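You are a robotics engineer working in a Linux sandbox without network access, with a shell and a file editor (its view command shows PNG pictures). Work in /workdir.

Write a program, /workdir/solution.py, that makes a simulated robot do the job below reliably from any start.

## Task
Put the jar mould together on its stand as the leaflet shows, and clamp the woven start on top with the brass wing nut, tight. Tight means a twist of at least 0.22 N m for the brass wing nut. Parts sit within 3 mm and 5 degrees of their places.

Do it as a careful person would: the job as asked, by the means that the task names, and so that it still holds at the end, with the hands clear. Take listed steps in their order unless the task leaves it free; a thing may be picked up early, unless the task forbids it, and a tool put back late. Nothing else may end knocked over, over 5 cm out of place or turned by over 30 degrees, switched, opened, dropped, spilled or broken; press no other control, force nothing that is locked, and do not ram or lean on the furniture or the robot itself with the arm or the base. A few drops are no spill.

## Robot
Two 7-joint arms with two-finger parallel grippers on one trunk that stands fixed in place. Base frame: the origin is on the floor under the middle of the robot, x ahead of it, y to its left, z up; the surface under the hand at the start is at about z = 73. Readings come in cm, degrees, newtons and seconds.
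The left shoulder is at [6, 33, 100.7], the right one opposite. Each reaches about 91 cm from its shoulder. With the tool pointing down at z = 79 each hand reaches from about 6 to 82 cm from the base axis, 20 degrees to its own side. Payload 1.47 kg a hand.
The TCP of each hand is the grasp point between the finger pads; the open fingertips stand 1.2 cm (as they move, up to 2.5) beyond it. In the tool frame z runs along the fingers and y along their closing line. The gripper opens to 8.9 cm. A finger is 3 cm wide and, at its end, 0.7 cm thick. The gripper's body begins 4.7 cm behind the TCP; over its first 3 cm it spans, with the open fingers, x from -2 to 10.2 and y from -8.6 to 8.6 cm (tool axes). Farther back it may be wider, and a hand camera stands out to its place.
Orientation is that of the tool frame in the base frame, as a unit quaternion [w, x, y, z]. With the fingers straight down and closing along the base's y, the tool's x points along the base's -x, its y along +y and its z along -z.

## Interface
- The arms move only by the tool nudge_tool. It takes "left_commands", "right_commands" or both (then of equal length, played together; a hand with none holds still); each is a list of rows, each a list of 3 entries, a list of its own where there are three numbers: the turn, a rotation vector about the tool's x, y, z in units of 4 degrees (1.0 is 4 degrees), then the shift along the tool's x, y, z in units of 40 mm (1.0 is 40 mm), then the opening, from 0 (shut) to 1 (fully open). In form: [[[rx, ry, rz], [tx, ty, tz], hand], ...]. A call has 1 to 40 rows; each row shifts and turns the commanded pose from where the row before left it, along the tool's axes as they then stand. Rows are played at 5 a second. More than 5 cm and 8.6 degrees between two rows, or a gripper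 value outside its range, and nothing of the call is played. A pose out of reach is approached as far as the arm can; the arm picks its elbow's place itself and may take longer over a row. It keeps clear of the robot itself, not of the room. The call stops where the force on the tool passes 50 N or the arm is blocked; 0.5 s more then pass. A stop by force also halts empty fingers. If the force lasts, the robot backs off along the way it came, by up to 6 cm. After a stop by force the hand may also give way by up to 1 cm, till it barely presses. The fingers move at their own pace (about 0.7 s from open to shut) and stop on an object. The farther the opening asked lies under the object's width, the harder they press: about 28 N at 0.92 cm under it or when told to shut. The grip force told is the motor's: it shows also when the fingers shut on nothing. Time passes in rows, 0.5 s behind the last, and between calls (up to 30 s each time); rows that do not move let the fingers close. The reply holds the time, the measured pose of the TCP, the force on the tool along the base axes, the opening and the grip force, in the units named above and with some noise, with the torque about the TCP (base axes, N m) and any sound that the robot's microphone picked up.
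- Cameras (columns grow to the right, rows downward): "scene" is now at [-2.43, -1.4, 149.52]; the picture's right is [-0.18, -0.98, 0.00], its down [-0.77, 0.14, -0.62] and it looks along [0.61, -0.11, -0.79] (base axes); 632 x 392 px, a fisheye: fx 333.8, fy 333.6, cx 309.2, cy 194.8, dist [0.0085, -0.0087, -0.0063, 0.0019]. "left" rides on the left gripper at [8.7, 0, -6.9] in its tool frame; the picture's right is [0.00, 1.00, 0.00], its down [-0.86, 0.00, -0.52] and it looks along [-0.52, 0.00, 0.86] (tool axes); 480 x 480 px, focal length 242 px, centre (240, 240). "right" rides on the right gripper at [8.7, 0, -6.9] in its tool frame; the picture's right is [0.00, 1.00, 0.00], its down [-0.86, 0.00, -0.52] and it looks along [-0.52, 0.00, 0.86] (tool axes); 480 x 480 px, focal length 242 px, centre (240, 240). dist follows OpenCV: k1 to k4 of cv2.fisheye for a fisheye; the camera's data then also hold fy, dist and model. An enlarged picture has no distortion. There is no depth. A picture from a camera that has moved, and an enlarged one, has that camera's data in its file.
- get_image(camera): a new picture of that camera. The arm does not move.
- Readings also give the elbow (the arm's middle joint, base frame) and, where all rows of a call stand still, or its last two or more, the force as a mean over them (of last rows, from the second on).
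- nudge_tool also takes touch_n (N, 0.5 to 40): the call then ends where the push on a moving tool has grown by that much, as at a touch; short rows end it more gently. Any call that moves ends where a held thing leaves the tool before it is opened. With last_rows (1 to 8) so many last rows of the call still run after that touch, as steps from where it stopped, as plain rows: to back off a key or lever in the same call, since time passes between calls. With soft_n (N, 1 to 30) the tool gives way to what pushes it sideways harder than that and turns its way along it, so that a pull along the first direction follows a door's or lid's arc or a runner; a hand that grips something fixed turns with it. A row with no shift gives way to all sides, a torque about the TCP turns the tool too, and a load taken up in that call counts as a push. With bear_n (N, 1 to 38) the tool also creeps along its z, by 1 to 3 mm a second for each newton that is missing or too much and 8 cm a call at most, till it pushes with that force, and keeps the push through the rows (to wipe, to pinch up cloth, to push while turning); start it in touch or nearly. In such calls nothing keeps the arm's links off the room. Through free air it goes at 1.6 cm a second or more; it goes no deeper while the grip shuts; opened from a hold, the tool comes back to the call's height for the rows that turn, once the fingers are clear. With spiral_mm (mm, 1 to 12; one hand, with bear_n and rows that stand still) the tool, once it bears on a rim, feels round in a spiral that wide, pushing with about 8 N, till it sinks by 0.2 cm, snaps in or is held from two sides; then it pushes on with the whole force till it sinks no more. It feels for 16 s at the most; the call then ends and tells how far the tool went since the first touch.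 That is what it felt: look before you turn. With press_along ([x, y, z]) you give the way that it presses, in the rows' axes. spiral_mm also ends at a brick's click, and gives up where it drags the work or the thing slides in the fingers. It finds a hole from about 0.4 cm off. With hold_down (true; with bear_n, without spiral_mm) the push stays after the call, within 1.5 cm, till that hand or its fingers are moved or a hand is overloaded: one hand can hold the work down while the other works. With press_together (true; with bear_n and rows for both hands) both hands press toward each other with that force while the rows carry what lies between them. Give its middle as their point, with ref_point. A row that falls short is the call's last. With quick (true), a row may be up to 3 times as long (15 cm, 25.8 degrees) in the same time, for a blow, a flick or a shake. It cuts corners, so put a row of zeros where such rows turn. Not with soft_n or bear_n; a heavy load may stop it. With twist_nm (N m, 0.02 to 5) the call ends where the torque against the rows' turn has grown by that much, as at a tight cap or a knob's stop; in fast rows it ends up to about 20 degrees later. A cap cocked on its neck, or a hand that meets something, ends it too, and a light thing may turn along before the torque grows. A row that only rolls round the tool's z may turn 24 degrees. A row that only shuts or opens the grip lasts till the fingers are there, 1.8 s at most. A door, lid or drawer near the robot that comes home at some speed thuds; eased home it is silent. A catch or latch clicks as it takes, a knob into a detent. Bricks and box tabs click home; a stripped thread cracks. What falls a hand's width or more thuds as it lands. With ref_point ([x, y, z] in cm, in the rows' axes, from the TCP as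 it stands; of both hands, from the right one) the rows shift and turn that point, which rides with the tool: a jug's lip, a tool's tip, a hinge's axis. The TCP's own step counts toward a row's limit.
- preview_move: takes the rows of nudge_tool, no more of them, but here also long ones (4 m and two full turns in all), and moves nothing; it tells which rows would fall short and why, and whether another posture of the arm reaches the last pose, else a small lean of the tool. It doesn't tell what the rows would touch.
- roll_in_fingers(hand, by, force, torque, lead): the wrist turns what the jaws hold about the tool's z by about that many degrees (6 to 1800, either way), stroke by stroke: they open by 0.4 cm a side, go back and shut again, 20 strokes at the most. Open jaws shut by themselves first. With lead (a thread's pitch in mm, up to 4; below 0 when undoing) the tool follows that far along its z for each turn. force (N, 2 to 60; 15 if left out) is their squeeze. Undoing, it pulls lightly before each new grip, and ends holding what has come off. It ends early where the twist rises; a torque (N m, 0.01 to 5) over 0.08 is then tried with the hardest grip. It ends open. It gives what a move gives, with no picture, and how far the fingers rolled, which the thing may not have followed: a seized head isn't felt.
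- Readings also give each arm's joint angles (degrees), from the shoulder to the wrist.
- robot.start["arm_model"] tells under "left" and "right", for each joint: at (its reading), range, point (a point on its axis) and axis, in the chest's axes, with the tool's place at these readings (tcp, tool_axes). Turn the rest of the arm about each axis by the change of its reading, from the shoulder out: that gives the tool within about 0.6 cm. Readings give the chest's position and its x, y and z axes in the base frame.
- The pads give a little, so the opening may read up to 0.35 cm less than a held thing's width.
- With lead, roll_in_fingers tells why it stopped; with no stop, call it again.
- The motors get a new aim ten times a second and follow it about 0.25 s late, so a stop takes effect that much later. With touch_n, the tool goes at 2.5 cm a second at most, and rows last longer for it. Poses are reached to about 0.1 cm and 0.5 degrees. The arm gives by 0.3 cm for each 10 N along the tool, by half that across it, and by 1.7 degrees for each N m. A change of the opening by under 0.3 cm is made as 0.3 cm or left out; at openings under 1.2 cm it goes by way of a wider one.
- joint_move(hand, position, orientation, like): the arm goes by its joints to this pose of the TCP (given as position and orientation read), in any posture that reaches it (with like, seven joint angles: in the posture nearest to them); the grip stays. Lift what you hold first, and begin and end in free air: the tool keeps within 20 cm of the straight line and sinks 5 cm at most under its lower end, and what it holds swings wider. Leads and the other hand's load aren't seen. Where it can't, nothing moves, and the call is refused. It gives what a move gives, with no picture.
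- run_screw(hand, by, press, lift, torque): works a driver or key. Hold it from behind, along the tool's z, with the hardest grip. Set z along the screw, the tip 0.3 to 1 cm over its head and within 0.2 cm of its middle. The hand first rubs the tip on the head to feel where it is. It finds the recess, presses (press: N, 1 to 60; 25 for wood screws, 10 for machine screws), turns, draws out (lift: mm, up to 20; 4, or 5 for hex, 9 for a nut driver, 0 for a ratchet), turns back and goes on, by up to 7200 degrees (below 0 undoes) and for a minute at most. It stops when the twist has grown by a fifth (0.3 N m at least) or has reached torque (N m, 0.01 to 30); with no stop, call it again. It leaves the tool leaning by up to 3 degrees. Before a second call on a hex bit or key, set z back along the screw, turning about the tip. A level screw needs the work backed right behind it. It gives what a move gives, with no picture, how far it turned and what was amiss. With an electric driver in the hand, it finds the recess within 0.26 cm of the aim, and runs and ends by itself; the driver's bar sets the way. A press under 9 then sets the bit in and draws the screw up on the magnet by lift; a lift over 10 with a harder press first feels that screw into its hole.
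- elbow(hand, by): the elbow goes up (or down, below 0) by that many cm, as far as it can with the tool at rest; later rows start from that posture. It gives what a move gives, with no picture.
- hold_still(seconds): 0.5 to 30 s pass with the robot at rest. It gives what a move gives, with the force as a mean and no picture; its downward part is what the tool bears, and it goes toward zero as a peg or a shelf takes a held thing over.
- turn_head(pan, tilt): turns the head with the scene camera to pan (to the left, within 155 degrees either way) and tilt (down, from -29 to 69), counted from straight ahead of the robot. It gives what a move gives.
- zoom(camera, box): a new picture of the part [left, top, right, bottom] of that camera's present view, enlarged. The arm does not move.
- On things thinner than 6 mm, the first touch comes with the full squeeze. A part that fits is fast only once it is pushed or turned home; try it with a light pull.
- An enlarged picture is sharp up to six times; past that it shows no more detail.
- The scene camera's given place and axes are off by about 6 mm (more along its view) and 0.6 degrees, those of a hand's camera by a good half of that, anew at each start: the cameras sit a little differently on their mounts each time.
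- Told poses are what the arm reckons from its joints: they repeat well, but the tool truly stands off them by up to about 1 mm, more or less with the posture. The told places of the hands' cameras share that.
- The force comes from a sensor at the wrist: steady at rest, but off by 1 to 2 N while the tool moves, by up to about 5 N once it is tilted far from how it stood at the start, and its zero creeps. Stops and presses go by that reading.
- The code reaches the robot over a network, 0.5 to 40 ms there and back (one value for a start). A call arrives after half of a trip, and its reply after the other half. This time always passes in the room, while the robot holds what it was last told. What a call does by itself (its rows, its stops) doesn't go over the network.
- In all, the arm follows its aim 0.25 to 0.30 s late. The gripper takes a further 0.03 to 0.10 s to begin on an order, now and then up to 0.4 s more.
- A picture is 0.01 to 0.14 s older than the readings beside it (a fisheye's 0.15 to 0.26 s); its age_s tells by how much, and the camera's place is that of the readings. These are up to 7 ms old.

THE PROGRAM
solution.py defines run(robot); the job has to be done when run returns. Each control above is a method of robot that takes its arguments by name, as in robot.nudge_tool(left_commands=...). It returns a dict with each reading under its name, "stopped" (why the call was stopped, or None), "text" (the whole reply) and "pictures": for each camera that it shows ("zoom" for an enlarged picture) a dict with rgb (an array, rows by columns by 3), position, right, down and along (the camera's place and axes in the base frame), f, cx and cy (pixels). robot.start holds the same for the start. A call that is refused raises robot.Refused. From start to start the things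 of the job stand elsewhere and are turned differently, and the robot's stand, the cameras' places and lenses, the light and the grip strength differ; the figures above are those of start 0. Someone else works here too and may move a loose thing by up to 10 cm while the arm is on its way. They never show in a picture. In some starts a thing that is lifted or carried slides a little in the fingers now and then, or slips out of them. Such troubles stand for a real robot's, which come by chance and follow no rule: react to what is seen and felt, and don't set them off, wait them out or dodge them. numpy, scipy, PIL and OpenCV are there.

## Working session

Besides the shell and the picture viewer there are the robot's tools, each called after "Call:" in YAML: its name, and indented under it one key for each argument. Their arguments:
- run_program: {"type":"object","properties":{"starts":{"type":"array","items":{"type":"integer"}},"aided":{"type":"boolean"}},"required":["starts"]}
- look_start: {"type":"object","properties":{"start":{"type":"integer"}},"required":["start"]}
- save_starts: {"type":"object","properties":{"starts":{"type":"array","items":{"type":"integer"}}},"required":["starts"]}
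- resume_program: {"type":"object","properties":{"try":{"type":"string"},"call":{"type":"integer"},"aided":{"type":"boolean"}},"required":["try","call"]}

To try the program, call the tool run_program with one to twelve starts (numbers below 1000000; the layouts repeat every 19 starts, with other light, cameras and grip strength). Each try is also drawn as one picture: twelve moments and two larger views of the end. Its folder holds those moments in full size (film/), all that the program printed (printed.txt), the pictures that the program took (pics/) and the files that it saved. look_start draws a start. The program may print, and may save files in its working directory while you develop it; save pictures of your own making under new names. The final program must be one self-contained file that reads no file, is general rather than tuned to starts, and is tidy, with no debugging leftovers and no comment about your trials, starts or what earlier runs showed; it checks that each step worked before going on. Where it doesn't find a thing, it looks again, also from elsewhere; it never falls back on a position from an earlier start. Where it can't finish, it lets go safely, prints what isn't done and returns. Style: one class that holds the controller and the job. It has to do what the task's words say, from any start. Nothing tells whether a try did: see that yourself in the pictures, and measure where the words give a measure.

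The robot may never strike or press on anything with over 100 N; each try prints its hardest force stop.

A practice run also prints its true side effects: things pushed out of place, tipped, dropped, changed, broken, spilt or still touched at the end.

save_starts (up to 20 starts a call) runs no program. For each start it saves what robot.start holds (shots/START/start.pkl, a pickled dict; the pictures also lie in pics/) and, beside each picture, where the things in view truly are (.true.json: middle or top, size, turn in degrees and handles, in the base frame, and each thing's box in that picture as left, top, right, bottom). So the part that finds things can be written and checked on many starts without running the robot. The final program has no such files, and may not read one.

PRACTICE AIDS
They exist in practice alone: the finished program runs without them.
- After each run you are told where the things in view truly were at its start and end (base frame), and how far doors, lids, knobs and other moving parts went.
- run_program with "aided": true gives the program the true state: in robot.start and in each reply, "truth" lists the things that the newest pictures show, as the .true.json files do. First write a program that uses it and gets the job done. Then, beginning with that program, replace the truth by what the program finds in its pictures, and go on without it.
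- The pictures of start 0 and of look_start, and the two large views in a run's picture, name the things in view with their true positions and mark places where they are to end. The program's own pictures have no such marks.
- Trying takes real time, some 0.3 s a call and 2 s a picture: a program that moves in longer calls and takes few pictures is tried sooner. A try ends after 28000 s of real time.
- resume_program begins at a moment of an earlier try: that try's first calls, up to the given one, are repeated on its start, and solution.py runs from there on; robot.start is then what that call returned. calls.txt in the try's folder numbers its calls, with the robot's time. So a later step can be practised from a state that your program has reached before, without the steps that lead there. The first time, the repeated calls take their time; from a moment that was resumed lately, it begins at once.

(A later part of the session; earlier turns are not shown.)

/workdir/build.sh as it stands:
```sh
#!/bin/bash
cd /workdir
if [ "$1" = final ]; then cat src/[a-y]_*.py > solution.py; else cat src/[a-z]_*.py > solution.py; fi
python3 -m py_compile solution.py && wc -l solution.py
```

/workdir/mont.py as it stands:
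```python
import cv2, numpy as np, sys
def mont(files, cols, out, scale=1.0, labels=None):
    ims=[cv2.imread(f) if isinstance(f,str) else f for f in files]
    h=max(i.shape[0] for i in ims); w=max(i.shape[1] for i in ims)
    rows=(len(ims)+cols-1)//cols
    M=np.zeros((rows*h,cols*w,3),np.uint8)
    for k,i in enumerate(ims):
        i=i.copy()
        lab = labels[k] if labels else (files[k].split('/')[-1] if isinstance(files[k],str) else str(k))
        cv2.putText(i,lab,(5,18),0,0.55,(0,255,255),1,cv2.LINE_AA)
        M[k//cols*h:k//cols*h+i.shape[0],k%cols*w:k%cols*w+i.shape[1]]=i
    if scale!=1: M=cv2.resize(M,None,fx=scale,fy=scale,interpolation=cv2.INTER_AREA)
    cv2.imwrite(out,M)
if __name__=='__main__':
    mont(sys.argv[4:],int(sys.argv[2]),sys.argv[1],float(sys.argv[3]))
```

```bash
cd /workdir && sed -n 441,880p src/d_job.py
```

```text
    def take_stock(self):
        self.survey()
        self.check_parts(self.all_of(*PARTS), self.tiles)

    # ------------------------------------------------------------ planning

    def lay_out_seats(self):
        """The parts' places on the stand, in the leaflet's order."""
        places = [(kind, pose(SOCKET_RADIUS * heading(angle), angle * Z))
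                  for kind, angles in ((WIDE, (270, 30, 150)), (NARROW, (90, 330, 210)))
                  for angle in angles]
        places += [(kind, pose(z * Z)) for kind, z in (
            (CORE, 0), (HOOP, 10), (DISC, 11.75), (NUT, 12.95))]
        self.seats = [Record(kind=kind, pose=self.stand.pose @ T) for kind, T in places]

    def sits(self, part, seat):
        off = (part.pose - seat.pose)[:3, 3]
        if part.kind is NUT:
            return norm(off[:2]) < 0.5 and -1.2 < off[2] < 0.4 and part.pose[2, 2] > 0.99
        axes = (2, 0) if part.kind.symmetry == 1 else (2,)
        return (norm(off) < 0.45
                and all(angle_between(part.pose[:3, i], seat.pose[:3, i]) < 4.5 for i in axes))

    def is_seated(self, part):
        return any(self.sits(part, seat) for seat in self.seats if seat.kind is part.kind)

    def open_seats(self):
        return [seat for seat in self.seats
                if not any(self.sits(part, seat) for part in self.all_of(seat.kind))]

    def free_spots(self, radius, maps):
        """A few bare places on the table, in front of the stand if it may be."""
        places, bare = bare_table(self.tiles, self.table)
        empty = (bare & (room(maps, 1, places) > -1)).astype(np.uint8)
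        room_around = cv2.distanceTransform(empty, cv2.DIST_L2, 5)
        spots = places[room_around >= min(radius + 3, room_around.max())]
        wishes = apply(self.stand.pose, [(-14, -15, 0), (-14, 0, 0), (-14, 15, 0)])
        return spots[np.unique(norm(spots - wishes[:, None], axis=2).argmin(1))]

    def rests(self, part, maps):
        """Poses in which a part can be set down on the way, by place and twin."""
        kind, spots = part.kind, self.free_spots(part.kind.radius, maps)
        if kind.symmetry > 1:
            shelves = [apply(rack.pose, y * Y) for rack in self.all_of(RACK) for y in (-4.7, 4.7)]
            poses = [pose(spot, a * Z) for spot in [*spots, *shelves * (kind is NUT)]
                     for a in range(0, 360 // kind.symmetry, 30)]
            if kind is NUT:
                poses += [self.stand.pose @ pose(2.15 * heading(a) + 12.05 * Z, (a + 90) * Z)
                          for a in range(0, 360, 30)]
        else:
            free = [hole for hole in self.holes if (room(maps, 0, hole + ring(4.5, 0.5)) > 0).all()]
            poses = [pose(hole, a * Z) for hole in free for a in range(0, 360, 30)]
        up = part.pose[2, :3]
        ups = [*kind.lying] + [up] * all(angle_between(up, other) > 15 for other in (Z, *kind.lying))
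        poses += [moved(T, spot - apply(T, kind.centre) * (1, 1, 0))
                  for spot in spots for T in resting_poses(kind, ups, 30)]
        return np.array([twins(kind, T)[::1 + kind.symmetry // 12] for T in poses])

    def moves(self, part, seat):
        """The moves that take a part to its seat or to a rest on the way there, the best first."""
        kind, grips, maps = part.kind, self.grips[part.kind.name], self.maps(part)
        starts, goals = twins(kind, part.pose), twins(kind, seat.pose)
        if kind is NUT:
            goals = twins(DISC, seat.pose)
        own, picks, puts, found = {}, {}, {}, []

        def offer(hand, ends, poses, manner):
            costs = own[hand] + picks[hand].min(1) + ends.min(1)
            found.extend((costs[i], hand, i, poses[ends[i].argmin()], manner)
                         for i in best_of_groups(grips, costs))

        for hand in HANDS:
            own[hand] = grips.cost + sum(
                (grips.group == group) + 1.0 * (abs(grips.group - group) < 200)
                for failed, by, group in self.failures if failed is kind and by == hand)
            picks[hand] = grip_costs(maps, hand, grips, starts, PLAIN)
            puts[hand] = grip_costs(maps, hand, grips, goals, kind)
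            if kind is NUT:
                roll = coordinates(hand, goals @ grips.tool[:, None])[..., 5]
                puts[hand][~grips.plain[:, None] | (roll > -100)] = np.inf
            offer(hand, puts[hand], goals, kind)
        rests = self.rests(part, maps)
        if min((f[0] for f in found), default=np.inf) > EXTRA_MOVE + 2:
            stays = {hand: grip_costs(maps, hand, grips, rests.reshape(-1, 4, 4), PLAIN)
                     .reshape(-1, *rests.shape[:2]) for hand in HANDS}
            places = apply(rests[:, 0], kind.centre)
            extra = EXTRA_MOVE + sum(norm(places - centre_of(end), axis=1) for end in (part, seat)) / 40
            onward = np.full(len(rests), np.inf)
            for hand in HANDS * 2:
                stay = stays[hand].min(2)
                ends = own[hand] + np.minimum(puts[hand].min(1), (stay + onward).min(1))
                onward = np.minimum(onward, extra + (ends[:, None] + stay).min(0))
            for hand in HANDS:
                offer(hand, (stays[hand] + onward[:, None]).reshape(len(grips.cost), -1),
                      rests.reshape(-1, 4, 4), PLAIN)
        return [Record(cost=cost, hand=hand, start=starts[picks[hand][i].argmin()], goal=goal,
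                       manner=manner, grip=Record(**{key: row[i] for key, row in vars(grips).items()}))
                for cost, hand, i, goal, manner in sorted(found, key=lambda f: f[0])]

    def drags(self, part):
        """Ways to slide a part with the shut fingertips, behind it or on its top; the best first."""
        maps, centre = self.maps(part), centre_of(part)
        cloud, fingers = apply(part.pose, part.kind.cloud), finger_points(0, 0)
        shifts = np.arange(1, 13)[:, None, None] * ring(1, 0, range(0, 360, 20))
        least = min(room(maps, 0, cloud).min(), 0) - 0.3
        passable = ((room(maps, 0, cloud + shifts[..., None, :]).min(-1) > least)
                    & inside(self.area, centre * (1, 1, 0) + self.table * Z + shifts + 8 * unit(shifts)))
        shifts = shifts[2::3][passable.cumprod(0)[2::3] > 0]
        ends = moved(np.repeat(part.pose[None], len(shifts), 0), shifts)
        grips, spots = self.grips[part.kind.name], self.free_spots(part.kind.radius, maps)
        gains = np.min([(grip_costs(maps, hand, grips, ends, PLAIN) + grips.cost[:, None]).min(0)
                        for hand in HANDS], axis=0).clip(0, 12)
        gains += 0.3 * norm(centre + shifts[:, None] - spots, axis=2).min(1)
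        turns = np.array([pose(turn=lean) @ pose(turn=roll * Z) @ pose(turn=180 * Y)
                          for lean in (0 * Z, *ring(20, 0, range(0, 360, 45)), *ring(40, 0, range(0, 360, 45)))
                          for roll in range(0, 360, 45)])
        top = np.append(centre[:2], cloud[norm((cloud - centre)[:, :2], axis=1) < 1.5, 2].max())
        everything, found = self.maps(), []
        for shift, gain in zip(shifts, gains):
            behind = centre + unit(shift) * (((cloud - centre) @ unit(shift)).min() - 1.6)
            behind[2] -= room(maps, 0, behind)
            off_table = not inside(self.area, behind * (1, 1, 0) + self.table * Z - 2 * unit(shift))
            for tip, extra, cost in ((behind, unit(shift), gain), (top, 0 * Z, gain + 4))[off_table:]:
                tools = moved(turns, tip + 0.6 * Z - apply(turns, tip_reach(0) * Z))
                for hand in HANDS:
                    costs = np.where(is_free(everything, 0, hand, tools, fingers), cost, np.inf)
                    for share in np.linspace(0, 1, 4):
                        T = moved(tools, share * (shift + extra))
                        costs += np.where(is_free(maps, 0, hand, T, fingers), strain(hand, T) / 4, np.inf)
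                    if np.isfinite(costs).any():
                        found.append(Record(cost=costs.min(), hand=hand, shift=shift + extra,
                                            tool=moved(tools[costs.argmin()], 1.5 * Z)))
        return sorted(found, key=lambda drag: drag.cost)

    # ------------------------------------------------------------ handling

    def grasp(self, hand, part, grip, width, aim):
        self.set_gap(hand, aim)
        if self.state[hand + '_grip_force'] < 10:
            self.set_gap(hand, aim - 0.35)
        if not -0.25 < self.gap(hand) - width < 0.3 or self.state[hand + '_grip_force'] < 8:
            raise RuntimeError(f'the fingers did not get the {part.kind.name}')
        self.held = Record(hand=hand, part=part, grip=grip, gap=self.gap(hand), origin=self.tool(hand),
                           at=inv(self.tool(hand)) @ part.pose)

    def pick(self, hand, part, grip):
        """Takes a part and lifts it clear."""
        back = pose(-(grip.depth + STAND_OFF) * Z)
        self.set_gap(hand, grip.gap)
        self.travel(hand, part.pose @ grip.tool @ back)
        if self.refit(part, [self.look_at(hand, part)], (0.5, 0.5, 0.03), (0.5, 0.5, 4)) < GOOD_FIT:
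            self.things = self.others(part)
            raise RuntimeError(f'the {part.kind.name} is not where it was')
        grasp = part.pose @ grip.tool
        self.settle(hand, grasp @ back)
        if self.feel(hand, (grasp - self.tool(hand))[:3, 3], 4):
            if norm((grasp - self.tool(hand))[:3, 3]) > 0.4:
                raise RuntimeError(f'the fingers met something on their way to the {part.kind.name}')
            self.feel(hand, 0.2 * Z, 10)
        self.grasp(hand, part, grip, grip.width, grip.width - grip.squeeze)
        self.held.at[1, 3] = inv(grip.tool)[1, 3]
        if self.feel(hand, lift_from(self.maps(part), part) * Z, 12):
            raise RuntimeError(f'the {part.kind.name} does not come free')
        self.check_hold()

    def check_hold(self):
        """Looks how the part sits in the fingers now: it may have slid, or swung between the pads."""
        hand, part, before = self.held.hand, self.held.part, self.held.part.pose
        tool = self.tool(hand)
        best = self.refit(part, [self.look_at(hand, part)], (0.4, 0.03, 0.4), (1, 5, 1), tool), part.pose
        if best[0] < 0.7:
            view, pads = self.look_at(hand, part, 0.6 * part.kind.radius), apply(tool, 1.2 * Z)
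            swung = [turned(before, angle * tool[:3, 1], pads) for angle in range(-84, 85, 6)]
            for _, part.pose in match(part.kind, swung, view, self.others(part), 0.7)[:3]:
                goodness = self.refit(part, [view], (0.4, 0.1, 0.4), (3, 5, 3), tool) - 0.1
                best = max(best, (goodness, part.pose), key=lambda entry: entry[0])
        goodness, part.pose = best
        self.held.at = inv(tool) @ part.pose
        if goodness < FAIR_FIT:
            raise RuntimeError(f'the {part.kind.name} is not as it was in the fingers')

    def seeming_offset(self, hand, point):
        """How far off a point on the stand looks from where the hand is, by the stand and the mould."""
        view = self.hand_view(hand, point + np.vstack([ring(3.5, 0), 1.5 * Z]), 0.5)
        told = eye_of(view)
        seated = [part for part in self.all_of(WIDE, NARROW, CORE, HOOP) if self.is_seated(part)]
        beliefs = [belief(part, (0.1, 0.1, 0.03), 0.5) for part in seated]
        fit([belief(self.stand, 0.001, 0.001), *beliefs], [view], self.things,
            (0.025, 0.012, 0.006, 0.006), wobble=0.1)
        for prior in beliefs:
            prior.thing.pose = prior.pose
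        return apply(told @ inv(eye_of(view)), point) - point

    def put(self, goal, manner):
        """Carries the part to a pose and lowers it by touch, feeling round if it stops too high."""
        hand, part, held = self.held.hand, self.held.part, self.held
        stations = [moved(goal, offset_from(goal, offset)) for offset in manner.way]
        self.travel(hand, stations[0] @ inv(held.at))
        self.check_hold()
        if manner is not PLAIN:
            landmark = goal[:3, 3] + (13 * Z if manner is CORE else 0)
            offset = self.seeming_offset(hand, landmark)
            goal, *stations = (moved(T, offset) for T in (goal, *stations))
        for station in stations[:-1]:
            self.settle(hand, station @ inv(held.at))
        maps = self.maps(part)
        sideways = unit(np.cross(Z, centre_of(part) - (self.tool(hand) @ HAND_CAMERA)[:3, 3]))
        for ahead, aside in FEELING_ROUND:
            shift = ahead * np.cross(sideways, Z) + aside * sideways
            self.settle(hand, moved(stations[-1], shift) @ inv(held.at))
            heights = np.arange(0, manner.slack + 0.05, 0.1)
            tools = np.array([moved(goal, z * Z) @ inv(held.at) for z in heights])
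            blocked = ~is_free(maps, 0, hand, tools, finger_points(held.grip.gap, held.grip.width))
            lowest = max(heights[blocked & (heights > 0.15)], default=-0.4)
            self.feel(hand, (goal[2, 3] + lowest - part.pose[2, 3]) * Z, 3.5, 0.3)
            if part.pose[2, 3] - goal[2, 3] < manner.caught:
                return
            self.feel(hand, (stations[-1] - part.pose)[2, 3] * Z, 12)
            self.check_hold()
        raise RuntimeError(f'the {part.kind.name} does not go into its place')

    def release(self):
        """Opens the fingers and draws them back."""
        held, self.held = self.held, None
        self.set_gap(held.hand, held.grip.gap)
        self.feel(held.hand, -(held.grip.depth + STAND_OFF) * self.tool(held.hand)[:3, 2], 8)

    def drag(self, part):
        """Draws a part that no grip can reach towards the open table."""
        for drag in self.drags(part)[:10]:
            hand = drag.hand
            self.make_room_for(hand)
            if self.in_reach(hand, [drag.tool, moved(drag.tool, drag.shift - 2 * Z)]):
                break
        else:
            raise RuntimeError(f'no hand can get at the {part.kind.name}')
        self.set_gap(hand, 0)
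        self.travel(hand, drag.tool)
        if not self.feel(hand, -3.2 * Z, 2.5, 0.3):
            raise RuntimeError(f'the fingertips touch nothing at the {part.kind.name}')
        self.follow(hand, [moved(self.tool(hand), drag.shift)], 0.6, 4, bear_n=3, touch_n=15,
                    press_along=(-self.tool(hand)[2, :3]).tolist())
        self.feel(hand, 6 * Z, 10)
        part.pose = moved(part.pose, 0.8 * drag.shift)
        self.inspect(part)

    def set_aside(self):
        """Puts down what is held, by touch: on the open table if it can, else where it came from."""
        hand, part, maps = self.held.hand, self.held.part, self.maps(self.held.part)
        self.feel(hand, lift_from(maps, part) * Z, 12)
        spots = self.free_spots(part.kind.radius, maps) + (part.kind.radius + 2) * Z
        tools = np.array([moved(turned(self.tool(hand), angle * Z, centre_of(part)), spot - centre_of(part))
                          for spot in spots for angle in range(0, 360, 30)])
        costs = strain(hand, tools) + distance(coordinates(hand, tools),
                                               coordinates(hand, self.tool(hand))) / 20
        costs[~is_free(maps, 1, hand, tools, finger_points(FULL_GAP, 0))] = np.inf
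        for tool in [*tools[costs.argsort()[:4]], moved(self.held.origin, 3 * Z)]:
            with suppress(RuntimeError):
                self.travel(hand, tool)
                break
            if not self.held:
                return
        self.feel(hand, (self.table - self.tool(hand)[2, 3]) * Z, 3)
        self.release()
        self.inspect(part)

    def can_make(self, move, part):
        """Whether there is a way for a move, and the arm can follow it."""
        maps, grip = self.maps(part), move.grip
        gate = moved(move.goal, offset_from(move.goal, move.manner.way[0]))
        lifted = moved(move.start, lift_from(maps, part) * Z)
        if find_route(maps, move.hand, lifted @ grip.tool, gate @ grip.tool, grip.width,
                      apply(inv(grip.tool), part.kind.cloud), 1) is None:
            return False
        self.make_room_for(move.hand)
        return self.in_reach(move.hand, np.array([move.start, gate, move.goal]) @ grip.tool)

    def bring(self, part, seat):
        """Takes a part to its seat, or one move nearer to it."""
        move = next((move for move in self.moves(part, seat)[:25] if self.can_make(move, part)), None)
        if not move:
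            return self.drag(part)
        self.failures.append((part.kind, move.hand, move.grip.group))
        part.pose = move.start
        self.pick(move.hand, part, move.grip)
        self.put(move.goal, move.manner)
        if move.manner is NUT:
            self.turn_nut(move.hand, ref_point=self.held.at[:3, 3].tolist())
        self.release()
        if move.manner is not NUT:
            part.pose = move.goal
        spread = (0.3, 2) if move.manner is PLAIN else ((0.1, 0.1, 0.3), 0.7)
        goodness = self.refit(part, [self.look_at(move.hand, part)], *spread)
        if goodness < (SURE_FIT if move.manner is PLAIN else GOOD_FIT) and not self.inspect(part):
            raise RuntimeError(f'the {part.kind.name} is not where it was put')
        if self.sits(part, seat) and move.manner is not NUT:
            part.pose = move.goal
        self.failures.pop()

    # ------------------------------------------------------------ the wing nut

    def roll(self, hand, angle, step, **options):
        """Rolls the tool about its own axis; a positive angle tightens a nut."""
        count = int(np.ceil(abs(angle) / step))
        row = [[0, 0, angle / count / 4], [0, 0, 0], self.gaps[hand] / FULL_GAP]
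        return self.play(hand, [row] * count, **options)

    def turn_nut(self, hand, **options):
        """Turns the held nut as far as the wrist can, under a light push; tells whether it bound."""
        angle = 120 - coordinates(hand, self.tool(hand))[5]
        return self.roll(hand, angle, 10, bear_n=3, twist_nm=0.1, **options)

    def twist(self, hand):
        self.play(hand, [[[0, 0, 0], [0, 0, 0], self.gaps[hand] / FULL_GAP]] * 3)
        return self.state[hand + '_wrist_torque'][2]

    def pull_tight(self, hand, zero):
        """Turns the nut on by small steps while it resists; tells whether it has come tight."""
        for step in range(18):
            self.roll(hand, 2, 1)
            twist = self.twist(hand) - zero
            if twist > TIGHT:
                return True
            if twist < 0.015 * (step - 4):
                break
        return False

    def wing_grasp(self, hand, nut, centre):
        """The upright tool pose on the nut's wings from which the wrist can make half a turn."""
        along = unit(nut.pose[:3, 0] * (1, 1, 0))
        at = np.append(centre[:2], nut.pose[2, 3] + 1.35 + tip_reach(0.4))
        tools = np.array([frame(x, np.cross(-Z, x), -Z, at) for x in (along, -along)])
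        return tools[abs(coordinates(hand, tools)[:, 5] + 60).argmin()]

    def tighten(self):
        """Runs the nut down in half turns and tightens it by the wrist's torque reading."""
        nut, = self.all_of(NUT)
        centre = self.stand.pose[:3, 3]
        hand = min(HANDS, key=lambda hand: strain(hand, self.wing_grasp(hand, nut, centre))
                   + 0.01 * norm(self.tool(hand)[:3, 3] - centre))
        self.make_room_for(hand)
        self.set_gap(hand, 5.9)
        self.travel(hand, moved(self.wing_grasp(hand, nut, centre), 2.5 * Z))
        if self.refit(nut, [self.look_at(hand, nut)], 0.2, (0.3, 0.3, 15)) < FAIR_FIT:
            self.things = self.others(nut)
            raise RuntimeError('the wing nut is not on the rod')
        centre, top = nut.pose[:3, 3], nut.pose[2, 3]
        grip = Record(gap=2.5, depth=1.0)
        for stroke in range(24):
            self.settle(hand, self.wing_grasp(hand, nut, centre))
            zero = self.twist(hand)
            self.grasp(hand, nut, grip, 0.4, 0)
            if self.turn_nut(hand):
                self.tight = self.pull_tight(hand, zero)
            if self.tight:
                return self.release()
            if stroke > 5 and top - nut.pose[2, 3] < 0.03 * stroke:
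                self.release()
                raise RuntimeError('the wing nut does not take the thread')
            self.held = None
            self.set_gap(hand, 5.9)
            self.roll(hand, -180, 20)
        raise RuntimeError('the wing nut does not come tight')

    # ------------------------------------------------------------ the whole

    def assemble(self):
        """Seats the parts in the leaflet's order; of like parts, one that has fallen goes first."""
        for _ in range(30):
            seats = self.open_seats()
            if not seats:
                return
            seat = seats[0]
            loose = [part for part in self.all_of(seat.kind) if not self.is_seated(part)]
            self.bring(min(loose or [self.locate(seat.kind)],
                           key=lambda part: norm(centre_of(part) - centre_of(seat))
                           + 50 * (part.pose[2, 2] > 0.9)), seat)
            if seat.kind is HOOP:
                self.check_mould()
        raise RuntimeError('the parts do not stay in their places')

    def back_off(self):
        """Sets down what is held and raises the hands."""
        if self.held:
            with suppress(RuntimeError):
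                self.set_aside()
        for hand in HANDS:
            tool = self.tool(hand)
            if tool[2, 3] < self.table + 22:
                self.set_gap(hand, max(self.gaps[hand], self.gap(hand) + 1))
                self.feel(hand, -3 * tool[:3, 2], 8)
                self.feel(hand, (self.table + 22 - self.tool(hand)[2, 3]) * Z, 8)

    def attempt(self):
        """Looks how things stand and does what is left of the job."""
        if self.seats:
            self.take_stock()
        else:
            self.survey()
            self.find_kit()
            self.calibrate()
            self.lay_out_seats()
        if not self.tight:
            self.check_mould()
            self.find_missing()
            self.assemble()
            self.tighten()
            self.take_stock()

    def do_job(self):
        troubles = []
        while len(troubles) < MOST_TROUBLES and troubles[-5:] != troubles[-1:] * 5 or not troubles:
            try:
                self.attempt()
                break
            except RuntimeError as trouble:
                troubles.append(str(trouble))
                print(f'Trouble: {trouble}.')
                with suppress(RuntimeError):
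                    self.back_off()
        for hand in HANDS:
            with suppress(RuntimeError):
                self.park(hand)
        left = [f'{seat.kind.name} not seen in its place' for seat in self.open_seats()]
        left += ['wing nut not tight'] * (not self.tight) + ['nothing put together'] * (not self.seats)
        print('Not done: ' + ', '.join(left) if left else 'The mould is together and the wing nut is tight.')


def run(robot):
    MouldBuilder(robot).do_job()
```

```bash
cd /workdir && cat src/z_debug.py; cat lg2.sh; cat sub.py; cat t3.py; cat t6.py
```

```text
FORCE = {'wide stave':1,'narrow stave':1,'core':1,'hoop':1,'woven start':1,'wing nut':1}
from collections import Counter
import time as _time, pickle as _pickle
_log = open('log.txt', 'w')
def log(*a):
    print(*a, file=_log, flush=True)
def _draw(v, things, k=1):
    im = np.ascontiguousarray(v.rgb[..., ::-1]).copy()
    for t in things:
        for u, w in outline(t, v, [x for x in _B.things if x.pose is not t.pose], 500).pixels: im[int(round(w)), int(round(u))] = (255, 255, 0)
    return im
_make_view = make_view
def make_view(picture, *a):
    v = _make_view(picture, *a); v.rgb = picture['rgb']; return v
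def _p(T):
    f = lambda v, n: ','.join('%g' % (round(x, n) + 0) for x in v)
    return '(%s) ' % f(T[:3, 3], 2) + ('yaw%.0f' % np.degrees(np.arctan2(T[1, 0], T[0, 0])) if T[2, 2] > .998 else 'z(%s) x(%s)' % (f(T[:3, 2], 2), f(T[:3, 0], 2)))
_NAMES = {'wide stave': 'wide', 'narrow stave': 'narrow', 'core': 'core', 'hoop': 'neck hoop', 'woven start': 'woven jar', 'wing nut': 'wing nut'}
class Debug(MouldBuilder):
    n = 0; calls = 0; quiet = False
    def t(self): return '[%d %.0fs]' % (self.calls, self.state['time'])
    def call(self, control, **kw):
        self.calls += 1
        r = super().call(control, **kw)
        if r.get('stopped'):
            h = 'left' if 'left_commands' in kw else 'right'
            log('     stop', self.t(), r['stopped'][11:60].replace(' hand): the force on the tool', ''), r[h + '_finger_gap'], self.held.part.pose[:3, 3].round(2) if self.held else r[h + '_position'])
        if 'sound' in r['text'] or 'hear' in r['text']: log('     SOUND', self.t(), [l for l in r['text'].split('\n') if 'sound' in l or 'hear' in l])
        if r.get('truth') and r['truth'] is not getattr(self, 'truth', None):
            self.truth = r['truth']; self.seen = getattr(self, 'seen', {})
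            for t in self.truth:
                if any(k in t['name'] for k in ('core', 'neck hoop', 'woven jar', 'wing nut')):
                    old = self.seen.get(t['name']); self.seen[t['name']] = t['centre']
                    if old and norm(np.subtract(old, t['centre'])) > 1 and not (self.held and _NAMES[self.held.part.kind.name] in t['name']): log('     MOVED', self.t(), t['name'], old, t['centre'], t['tilt'])
        return r
    def in_reach(self, hand, goals):
        self.calls += 1
        ok = super().in_reach(hand, goals)
        if not ok: log('     not in reach', hand, coordinates(hand, np.array(goals)).round(2).tolist())
        return ok
    def true(self, thing):
        c = [t for t in getattr(self, 'truth', []) if _NAMES.get(thing.kind.name, '?') in t['name']]
        if not c: return ''
        t = min(c, key=lambda t: norm(t['centre'] - centre_of(thing)))
        return 'TRUE %s yaw %s tilt %s' % (t['centre'], t['yaw'], t['tilt'])
    def save(self, tag, views, things):
        self.n += 1
        cv2.imwrite('d%03d_%s.jpg' % (self.n, tag), np.hstack([cv2.resize(_draw(v, things), (480, 480)) for v in views]))
        return 'd%03d' % self.n
    def refit(self, thing, views, *a):
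        b = thing.pose; q = super().refit(thing, views, *a)
        if not self.quiet:
            log('   refit', self.t(), self.save(thing.kind.name[:4], views, [thing]), 'q %.2f' % q, 'd', (centre_of(thing) - apply(b, thing.kind.centre)).round(2), turn_between(b, thing.pose).round(1), 'at', thing.pose[:3, 3].round(2), self.true(thing))
        return q
    def hand_view(self, *a):
        self.last_views = getattr(self, 'last_views', [])[-1:] + [super().hand_view(*a)]
        return self.last_views[-1]
    def inspect(self, part):
        self.quiet = True; b = part.pose; self.dump()
        try: ok = super().inspect(part)
        finally: self.quiet = False
        log(' inspect', self.t(), part.kind.name, ok, self.save('insp', self.last_views, [part]), [round(float(quality(part, v, self.things)), 2) for v in self.last_views], getattr(self, 'explained', ''), 'from', b[:3, 3].round(0), 'to', _p(part.pose), self.true(part)); self.explained = ''
        return ok
    def explain(self, part, views):
        t = _time.process_time(); q = super().explain(part, views); self.explained = getattr(self, 'explained', '') + ' %.2f/%.0fs' % (q, _time.process_time() - t); return q
    def calibrate(self):
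        views = super().calibrate()
        self.dump(); log('calibrated', self.t(), {k: e.round(2).tolist() for k, e in self.errors.items()}, 'table %.2f' % self.table, 'nudges', np.abs([v.nudge for v in views]).max(0).round(2))
        log('   ', ' | '.join('%s %s' % (t.kind.name[:4], t.pose[:3, 3].round(2).tolist()) for t in self.things), 'yaw', turn_between(np.eye(4), self.stand.pose).round(2))
        cv2.imwrite('calib.jpg', np.vstack([np.hstack([_draw(v, self.things) for v in views[3 + k::2]]) for k in (0, 1)]))
    def seeming_offset(self, hand, point):
        d = super().seeming_offset(hand, point); log('   offset', d.round(2), self.save('stand', self.last_views[-1:], [self.stand] + [p for p in self.all_of(*PARTS) if self.is_seated(p)])); return d
    def moves(self, part, seat):
        m = super().moves(part, seat); self.last_moves = m; return m
    def pick(self, hand, part, grip):
        m = self.last_pick = [m for m in self.last_moves if m.grip is grip][0]
        log('PICK', self.t(), part.kind.name, hand, 'group', grip.group, 'depth %.2f cost %.1f' % (grip.depth, m.cost), _p(part.pose), '->', 'REST' if m.manner is PLAIN else 'seat', _p(m.goal))
        super().pick(hand, part, grip); log('   held gap', self.held.gap, self.state[hand + '_grip_force'])
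    def put(self, goal, manner):
        super().put(goal, manner); log('   put', self.t(), (self.held.part.pose - goal)[:3, 3].round(2), self.state[self.held.hand + '_wrist_force'])
    def twist(self, hand):
        t = super().twist(hand); log('     twist', t, self.tool(hand)[:3, 3], self.gap(hand), self.state[hand + '_wrist_force'], self.state[hand + '_joint angles'][6]); return t
    def dump(self):
        _pickle.dump(dict(things=[(t.kind.name, t.pose) for t in self.things], errors=self.errors, table=self.table, holes=self.holes, area=self.area and self.area.corners, failures=[(k.name, h, g) for k, h, g in self.failures]), open('state%d.pkl' % self.calls, 'wb'))
    def drag(self, part):
        d = self.drags(part); log('DRAG', self.t(), part.kind.name, _p(part.pose), len(d), d and (d[0].hand, round(d[0].cost, 1), d[0].shift.round(1), _p(d[0].tool))); self.dump()
        super().drag(part)
    def grasp(self, hand, *a):
        try: super().grasp(hand, *a)
        except RuntimeError: log('     gap', self.gap(hand), self.state[hand + '_grip_force'], self.tool(hand)[:3, 3]); raise
    def set_aside(self):
        log('SET ASIDE', self.t()); super().set_aside()
    rng = None; dropped = None
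    def travel(self, hand, goal):
        if FORCE and self.held and self.last_pick.manner is not PLAIN:
            if self.rng is None: self.rng = np.random.default_rng(int(abs(self.errors['left'][0]) * 1e6)); self.dropped = Counter()
            key = (self.held.part.kind.name, len(self.open_seats()))
            if self.dropped[key] < FORCE.get(key[0], 0):
                self.dropped[key] += 1; self.drop_at = self.rng.uniform(0.03, 1)
        super().travel(hand, goal)
    drop_at = None
    def play(self, hand, rows, **options):
        if self.drop_at is not None:
            k = int(self.drop_at * len(rows)); self.drop_at = None; gap = self.held.grip.gap + 1
            rows = rows[:k] + [[r[0], r[1], min(1, gap / FULL_GAP)] for r in rows[k:k + 3]]; self.gaps[hand] = min(gap, FULL_GAP)
            super().play(hand, rows, **options); log('FORCED DROP', self.t(), k, _p(self.held.part.pose)); self.lose_hold()
        return super().play(hand, rows, **options)
    def back_off(self):
        import sys, traceback
        log('BACK OFF', self.t()); self.dump(); super().back_off()
def run(robot):
    global _B, print
    _print = print
    def print(*a, **k):
        if 'file' not in k: log('##', *a)
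        _print(*a, **k)
    _B = Debug(robot); t = _time.process_time()
    _B.do_job(); log('END', _B.t(), 'cpu %.0f' % (_time.process_time() - t))
#!/bin/bash
./lg.sh $1 "$2" 900 ${4:-190} | grep -v "held gap\|offset\|^ put\|BACK OFF\|twist" | awk '/refit/{ if ($0 ~ /q (0\.[789]|1\.)/) next } {print}' | sed 's/ TRUE / T/; s/ stave//; s/np.float64//; s/ [0-9]*s\]/]/; s/Trouble: //' | head -${3:-100}
def sub(f,a,b,n=1):
    f={'a':'src/a_models.py','b':'src/b_vision.py','c':'src/c_arm.py','d':'src/d_job.py','z':'src/z_debug.py'}.get(f,f)
    s=open(f).read(); assert s.count(a)==n,(f,a,s.count(a)); open(f,'w').write(s.replace(a,b))
def between(f,a,b,new):
    f={'a':'src/a_models.py','b':'src/b_vision.py','c':'src/c_arm.py','d':'src/d_job.py','z':'src/z_debug.py'}.get(f,f)
    s=open(f).read(); assert s.count(a)==1,(f,a,s.count(a)); i=s.index(a); j=s.index(b,i+1) if b else len(s)
    open(f,'w').write(s[:i]+new+s[j:])
from lib import *
class R: start={'left_finger_gap':8.9,'right_finger_gap':8.9}
B=MouldBuilder(R)
for n in map(int,sys.argv[1:]) if sys.argv[1:] else (19,20,22,24,26,28,29,31,33,34,35,37):
    D=f'runs/022_start{n}/pics/'; m=camera_pose(picture(D+'005_scene')); e=np.zeros(6)
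    B.tiles=[load(D+f'00{i}_zoom',m,e) for i in (7,8,9)]; W=world(n); full=load(D+'006_zoom',m,e)
    B.scene_view=lambda *a: full
    t=time.time()
    try: B.find_kit()
    except RuntimeError as x: print(x)
    out=[]
    for th in B.things:
        c=[w for w in W if w.kind is th.kind]; v=full if th.kind is LEAFLET else most_central(B.tiles,centre_of(th))
        q=quality(th,v,B.things)
        if c:
            w=min(c,key=lambda w:norm(centre_of(w)-centre_of(th))); a=min(norm(turn_between(T,th.pose)) for T in twins(w.kind,w.pose))
            out.append(f'{th.kind.name[:3]} {q:.2f}/{norm(centre_of(w)-centre_of(th)):.1f}/{a:.0f}')
        else: out.append(f'lea {q:.2f} {(th.pose[:2,3]-LAY[n%19]).round()}')
    print(n,round(time.time()-t),' '.join(out))
mont([draw(v,B.things) for v in B.tiles[::-1]]+[draw(full,B.things)],2,'v/a.png',.9)
from lib import *
class R: start={'left_finger_gap':8.9,'right_finger_gap':8.9}
B=MouldBuilder(R)
def setup(n):
    B.things=world(n); B.stand=B.things[0]; B.lay_out_seats(); B.holes=[s.pose[:3,3] for s in B.all_of(WIDE,NARROW)]; B.tiles=[None]
    S=B.stand.pose[:3,3]
    B.add(LEAFLET,pose((S[0]+26,S[1],73)))
    sys.modules['lib'].shows_table=lambda v,p:(p[...,0]>S[0]-26)&(abs(p[...,1]-S[1])<50)
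def desc(m,part):
    g=m.grip; a=m.start@g.tool; b=m.goal@g.tool
    return f"{part.kind.name[:3]}:{m.hand[0]}{g.group}{'*' if m.manner is PLAIN else ''}={m.cost:.1f}"
if __name__=='__main__':
  for n in map(int,sys.argv[1:]) if sys.argv[1:] else range(19):
    setup(n); out=[]; t=time.time(); tr=0
    for seat in B.seats:
        for k in range(4):
            loose=[p for p in B.all_of(seat.kind) if not B.is_seated(p)]
            part=min(loose,key=lambda p:norm(centre_of(p)-centre_of(seat)))
            ms=B.moves(part,seat)
            if not ms: out.append(part.kind.name+' NONE'); part.pose=seat.pose; break
            m=ms[0]; out.append(desc(m,part)); t1=time.time()
            g=m.grip; part.pose=m.start; back=pose(-(g.depth+STAND_OFF)*Z)
            if find_route(B.maps(),m.hand,PARK[m.hand],m.start@g.tool@back,g.gap,np.zeros((0,3)),3) is None: out[-1]+='!in'
            gate=moved(m.goal,offset_from(m.goal,m.manner.way[0]))
            if find_route(B.maps(part),m.hand,moved(m.start@g.tool,2.5*Z),gate@g.tool,g.width,apply(inv(g.tool),part.kind.cloud),2) is None: out[-1]+='!carry'
            tr+=time.time()-t1; part.pose=m.goal
            if m.manner is not PLAIN: break
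    print(n,round(time.time()-t),round(tr),' '.join(out))
```

```bash
cd /workdir && export OMP_NUM_THREADS=1 OPENBLAS_NUM_THREADS=1 && ./build.sh && cat lib.py && (timeout 500 python3 t3.py > /tmp/t3.out 2>&1 & timeout 550 python3 t6.py > /tmp/t6.out 2>&1; wait; cat /tmp/t3.out /tmp/t6.out)
```

```text
1939 solution.py
import json,pickle,glob,time,sys,os
exec(''.join(open(f).read() for f in sorted(glob.glob('/workdir/src/[a-y]_*.py'))))
from mont import mont
def picture(f):
    f=f[:-4] if f.endswith('.png') else f
    d=json.load(open(f+'.json')); d['rgb']=cv2.imread(f+'.png')[...,::-1]; return d
def load(f,mount=None,error=None,camera='scene'):
    p=picture(f); v=make_view(p,camera,camera_pose(p) if mount is None else mount,np.zeros(6) if error is None else error,[]); v.rgb=p['rgb']; return v
def draw(v,things,k=1,col=(255,255,0),im=None):
    im=cv2.resize(np.ascontiguousarray(v.rgb[...,::-1]),None,fx=k,fy=k,interpolation=cv2.INTER_CUBIC) if im is None else im
    for t in things:
        for u,w in outline(t,v,things,int(np.clip(9*k*t.kind.radius*pixels_per_cm(v,centre_of(t)),100,3000))).pixels: im[int(round((w+.5)*k-.5)),int(round((u+.5)*k-.5))]=col
    return im
LAY={0:(54,-12),1:(69,-7),11:(69,-7),2:(59,-17),3:(49,-12),4:(54,-17),8:(54,-17),9:(54,-17),5:(49,-2),6:(59,-12),7:(64,-22),10:(54,-22),17:(54,-22),12:(49,-17),13:(64,-17),14:(59,-7),15:(49,-7),16:(64,-12),18:(54,-12)}
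def world(n):
    S=np.array([*LAY[n%19],0.]); tr=json.load(open(f'/workdir/shots/{n%19}/pics/000_scene.true.json'))['things']
    g=lambda k:[t for t in tr if k in t['name']][0]
    W=[Record(kind=STAND,pose=pose(S+76.45*Z))]
    for k,s in ((WIDE,1),(NARROW,-1)):
        W+=[Record(kind=k,pose=pose(S+(5,s*y,75),180*Z)) for y in (17,26.5,36)]+[Record(kind=RACK,pose=pose(S+(5.4,s*26.5,75)))]
    W+=[Record(kind=BOARD,pose=pose(S+(-11,-24,73))),Record(kind=PEG,pose=pose(S+(-11,-20,75.2))),Record(kind=DISC,pose=pose(S+(-11,-20,75.2)))]
    W+=[Record(kind=k,pose=pose([*g(nm)['centre'][:2],73])) for k,nm in ((CORE,'core'),(HOOP,'neck hoop'))]
    t=g('wing nut'); T=pose(turn=t['yaw']*Z)@pose(turn=t['tilt']*X)
    W+=[Record(kind=NUT,pose=moved(T,np.array(t['centre'])-apply(T,NUT.centre)) if t['tilt'] else pose([*t['centre'][:2],73.75],t['yaw']*Z))]
    return W
19 8 sta 0.99/1.1/1 nar 0.95/1.1/3 nar 0.97/1.1/1 nar 0.96/1.1/1 rac 0.96/1.1/1 wid 0.95/1.5/1 wid 0.88/1.8/3 wid 0.74/2.1/8 rac 0.96/1.4/1 lea 0.93 [24.  8.] cor 0.93/1.3/2 hoo 0.95/1.3/1 wov 1.00/1.0/1 boa 0.85/1.1/2
20 7 sta 1.00/1.2/1 nar 0.99/0.6/1 nar 0.99/0.7/2 nar 0.92/0.4/2 rac 0.94/0.7/2 wid 0.98/1.0/1 wid 0.92/1.0/1 wid 0.91/1.1/0 rac 0.94/1.5/1 lea 0.91 [27. -9.] cor 0.95/0.9/3 hoo 0.95/1.2/1 wov 0.99/0.1/2 boa 0.85/1.3/2
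22 9 sta 0.99/0.9/1 nar 0.91/1.7/4 nar 0.97/1.2/1 nar 0.96/1.1/1 rac 0.98/1.1/3 wid 0.88/1.2/1 wid 0.86/1.2/3 wid 0.83/1.6/4 rac 0.95/1.0/2 lea 1.00 [ 25. -15.] cor 0.93/1.1/1 hoo 0.96/1.0/5 wov 0.98/0.9/2 boa 0.91/1.1/2
24 8 sta 1.00/1.7/1 nar 1.00/1.6/1 nar 0.94/1.4/2 nar 0.95/1.5/1 rac 0.97/1.7/1 wid 0.96/2.2/1 wid 0.90/2.1/1 wid 0.79/2.1/3 rac 0.95/2.2/1 lea 0.88 [24. -5.] cor 0.94/2.1/3 hoo 0.95/1.7/2 wov 1.00/1.4/3 boa 0.98/1.8/2
26 10 sta 0.99/2.3/1 nar 0.98/2.5/1 nar 0.97/2.4/1 nar 0.93/2.4/1 rac 0.95/2.5/1 wid 0.96/2.5/1 wid 0.91/2.5/1 wid 0.87/2.2/2 rac 0.99/2.4/1 lea 0.85 [28. -8.] cor 0.96/2.9/2 hoo 0.97/2.2/1 wov 0.86/2.5/3 boa 0.93/2.2/2
28 10 sta 0.99/1.7/1 nar 0.98/1.9/1 nar 0.97/2.0/1 nar 0.95/1.9/1 rac 0.94/1.9/2 wid 0.89/1.7/3 wid 0.88/1.7/1 wid 0.81/1.9/4 rac 0.97/1.8/1 lea 0.94 [30.  0.] cor 0.97/1.4/1 hoo 0.95/1.5/4 wov 1.00/1.9/1 boa 0.90/1.9/1
29 8 sta 0.99/0.6/0 nar 0.96/0.3/0 nar 0.98/0.3/1 nar 0.95/0.3/1 rac 0.96/0.5/2 wid 0.92/0.8/1 wid 0.89/0.6/3 wid 0.79/0.7/3 rac 0.98/0.5/2 lea 0.99 [24. -1.] cor 0.96/1.1/1 hoo 0.96/0.3/1 wov 1.00/0.2/1 boa 1.00/0.4/0
31 10 sta 0.99/1.2/1 nar 0.98/1.5/1 nar 0.97/1.6/1 nar 0.93/1.5/1 rac 0.98/1.6/1 wid 0.91/1.1/1 wid 0.82/1.2/2 wid 0.78/1.4/4 rac 1.00/1.2/3 lea 0.93 [25.  9.] cor 0.94/1.3/3 hoo 0.95/1.0/2 wov 1.00/1.5/3 boa 0.96/1.3/2
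33 7 sta 0.99/0.3/1 nar 0.98/0.6/3 nar 0.98/0.6/1 nar 0.92/0.4/1 rac 0.74/0.5/2 wid 0.92/0.5/1 wid 0.88/0.5/3 wid 0.83/0.3/1 rac 0.94/0.8/2 lea 0.97 [27. 11.] cor 0.94/0.4/1 hoo 0.96/0.8/2 wov 0.97/0.3/4 boa 0.94/1.1/2
34 10 sta 1.00/1.3/1 nar 0.98/1.2/1 nar 0.97/1.3/1 nar 0.94/1.2/1 rac 0.97/1.1/3 wid 0.95/1.2/1 wid 0.84/1.3/1 wid 0.77/1.2/1 rac 0.96/1.1/2 lea 0.99 [28. -1.] cor 0.96/1.7/1 hoo 0.91/1.0/1 wov 1.00/1.0/3 boa 0.96/1.2/4
35 9 sta 0.99/0.5/1 nar 0.99/0.6/0 nar 0.62/32.6/16 rac 0.46/19.6/31 wid 0.93/0.9/1 wid 0.90/0.6/1 wid 0.84/0.8/5 rac 0.94/0.7/1 lea 0.93 [28.  8.] cor 0.94/0.7/2 hoo 0.95/0.7/1
37 9 sta 0.99/1.0/0 nar 0.98/1.0/1 nar 0.98/1.0/2 nar 0.98/1.0/1 rac 0.96/1.1/1 wid 0.92/1.2/1 wid 0.89/1.2/2 wid 0.83/1.7/6 rac 0.93/1.1/2 lea 0.94 [ 28. -11.] cor 0.94/1.4/1 hoo 0.94/0.9/0 wov 0.97/1.2/1 boa 0.91/0.9/0
0 8 3 wid:l0=0.7 wid:l1=0.5 wid:l0=0.5 nar:r-49=1.6 nar:r50=1.6 nar:r-50=1.6 cor:r0=0.9 hoo:l0=0.8 wov:r0=0.8 win:r0=0.2
1 8 3 wid:l100=2.7 wid:l0*=6.0 wid:l-99=2.0 wid:l1050=1.6 nar:r-49=1.9 nar:r100=2.5 nar:r50=2.1 cor:r100=1.9 hoo:r0=1.0 wov:r50=1.0 win:r0=0.8
2 7 3 wid:r0=0.6 wid:l-49=1.6 wid:l50=1.4 nar:r-49=1.6 nar:r50=1.6 nar:r-50=1.6 cor:r0=0.9 hoo:r0=0.8 wov:r0=0.8 win:r0=0.2
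3 8 2 wid:l0=0.5 wid:l1=0.6 wid:l0=0.5 nar:r-49=1.6 nar:r50=1.6 nar:r-50=1.6 cor:l0=0.9 hoo:l0=0.8 wov:r0=0.8 win:r0=0.2
4 7 3 wid:r0=0.8 wid:r1=0.7 wid:l0=0.5 nar:r-49=1.6 nar:r50=1.6 nar:r-50=1.6 cor:r0=0.9 hoo:r0=0.8 wov:r0=0.8 win:r0=0.2
5 8 3 wid:l0=0.5 wid:l1=0.5 wid:l0=0.5 nar:r-49=1.6 nar:r50=1.6 nar:r-50=1.6 cor:l0=0.9 hoo:l0=0.8 wov:r0=0.8 win:r0=0.2
6 7 3 wid:r-50=1.1 wid:l-49=1.0 wid:l0=0.5 nar:r-49=1.6 nar:r50=1.6 nar:r-50=1.6 cor:r0=0.9 hoo:r50=1.1 wov:r0=0.8 win:r0=0.2
7 18 3 wid:r-50=1.0 wid:r-100=2.2 wid:l1100=2.3 nar:r-49=1.6 nar:r50=1.6 nar:r50=1.8 cor:r100=2.5 hoo:r50=1.1 wov:r0=0.8 win:r775*=9.2 win:r0=0.6
8 9 3 wid:r0=0.8 wid:r1=0.7 wid:l0=0.5 nar:r-49=1.6 nar:r50=1.6 nar:r-50=1.6 cor:r0=0.9 hoo:r0=0.8 wov:r0=0.8 win:r0=0.2
9 22 3 wid:r0=0.8 wid:r1=0.7 wid:l0=0.5 nar:r-49=1.6 nar:r50=1.6 nar:r-50=1.6 cor:r0=0.9 hoo:r0=0.8 wov:r0=0.8 win:r625*=10.5 win:r0=0.6
10 11 4 wid:r0=0.7 wid:r1=0.5 wid:r-49=1.2 nar:r-49=1.6 nar:r50=1.6 nar:r-50=1.6 cor:r0=0.9 hoo:r0=0.8 wov:r0=0.8 win:r0=0.2
11 12 6 wid:l100=2.7 wid:l0*=6.0 wid:l-99=2.0 wid:l1050=1.6 nar:r-49=1.9!carry nar:r100=2.5 nar:r50=2.1 cor:r50=1.2 hoo:r0=1.0 wov:r50=1.0 win:r0=0.8
12 20 2 wid:l0=0.9 wid:r1=0.5 wid:l0=0.5 nar:r-49=1.6 nar:r50=1.6 nar:r-50=1.6 cor:r0=0.9 hoo:l0=0.8 wov:r0=0.8 win:r1225*=9.2 win:r0=0.6
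13 7 3 wid:r-50=1.6 wid:r-150=3.4 wid:l1050=1.8 nar:r-49=1.6 nar:r50=1.6 nar:r50=1.8 cor:r0=0.9 hoo:r100=1.8 wov:r0=0.8 win:r0=0.2
14 21 4 wid:l0=0.8 wid:l1=0.6 wid:l0=0.5 nar:r-49=1.6 nar:r50=1.6 nar:r-50=1.6 cor:r0=0.9 hoo:l0=0.8 wov:r0=0.8 win:r1225*=9.3 win:r0=0.6
15 11 4 wid:l0=0.5 wid:l1=0.5 wid:l0=0.5 nar:r-49=1.6 nar:r50=1.6 nar:r-50=1.6 cor:l0=0.9 hoo:l0=0.8 wov:r0=0.8 win:r0=0.2
16 22 4 wid:l100=2.0 wid:l-99=2.3 wid:l1050=1.6 nar:r-49=1.6 nar:r50=1.6 nar:r-50=1.6 cor:r0=0.9 hoo:r0=0.8 wov:r0=0.8 win:r1290*=9.4 win:r0=0.6
17 9 3 wid:r0=0.7 wid:r1=0.5 wid:r-49=1.2 nar:r-49=1.6 nar:r50=1.6 nar:r-50=1.6 cor:r0=0.9 hoo:r0=0.8 wov:r0=0.8 win:r0=0.2
18 11 5 wid:l0=0.7 wid:l1=0.5 wid:l0=0.5 nar:r-49=1.6 nar:r50=1.6 nar:r-50=1.6 cor:r0=0.9 hoo:l0=0.8 wov:r0=0.8 win:r0=0.2
```

```bash
cd /workdir && export OMP_NUM_THREADS=1 OPENBLAS_NUM_THREADS=1 && python3 t3.py 35
```

```text
35 6 sta 0.99/0.5/1 nar 0.99/0.6/0 nar 0.62/32.6/16 rac 0.46/19.6/31 wid 0.93/0.9/1 wid 0.90/0.6/1 wid 0.84/0.8/5 rac 0.94/0.7/1 lea 0.93 [28.  8.] cor 0.94/0.7/2 hoo 0.95/0.7/1
```

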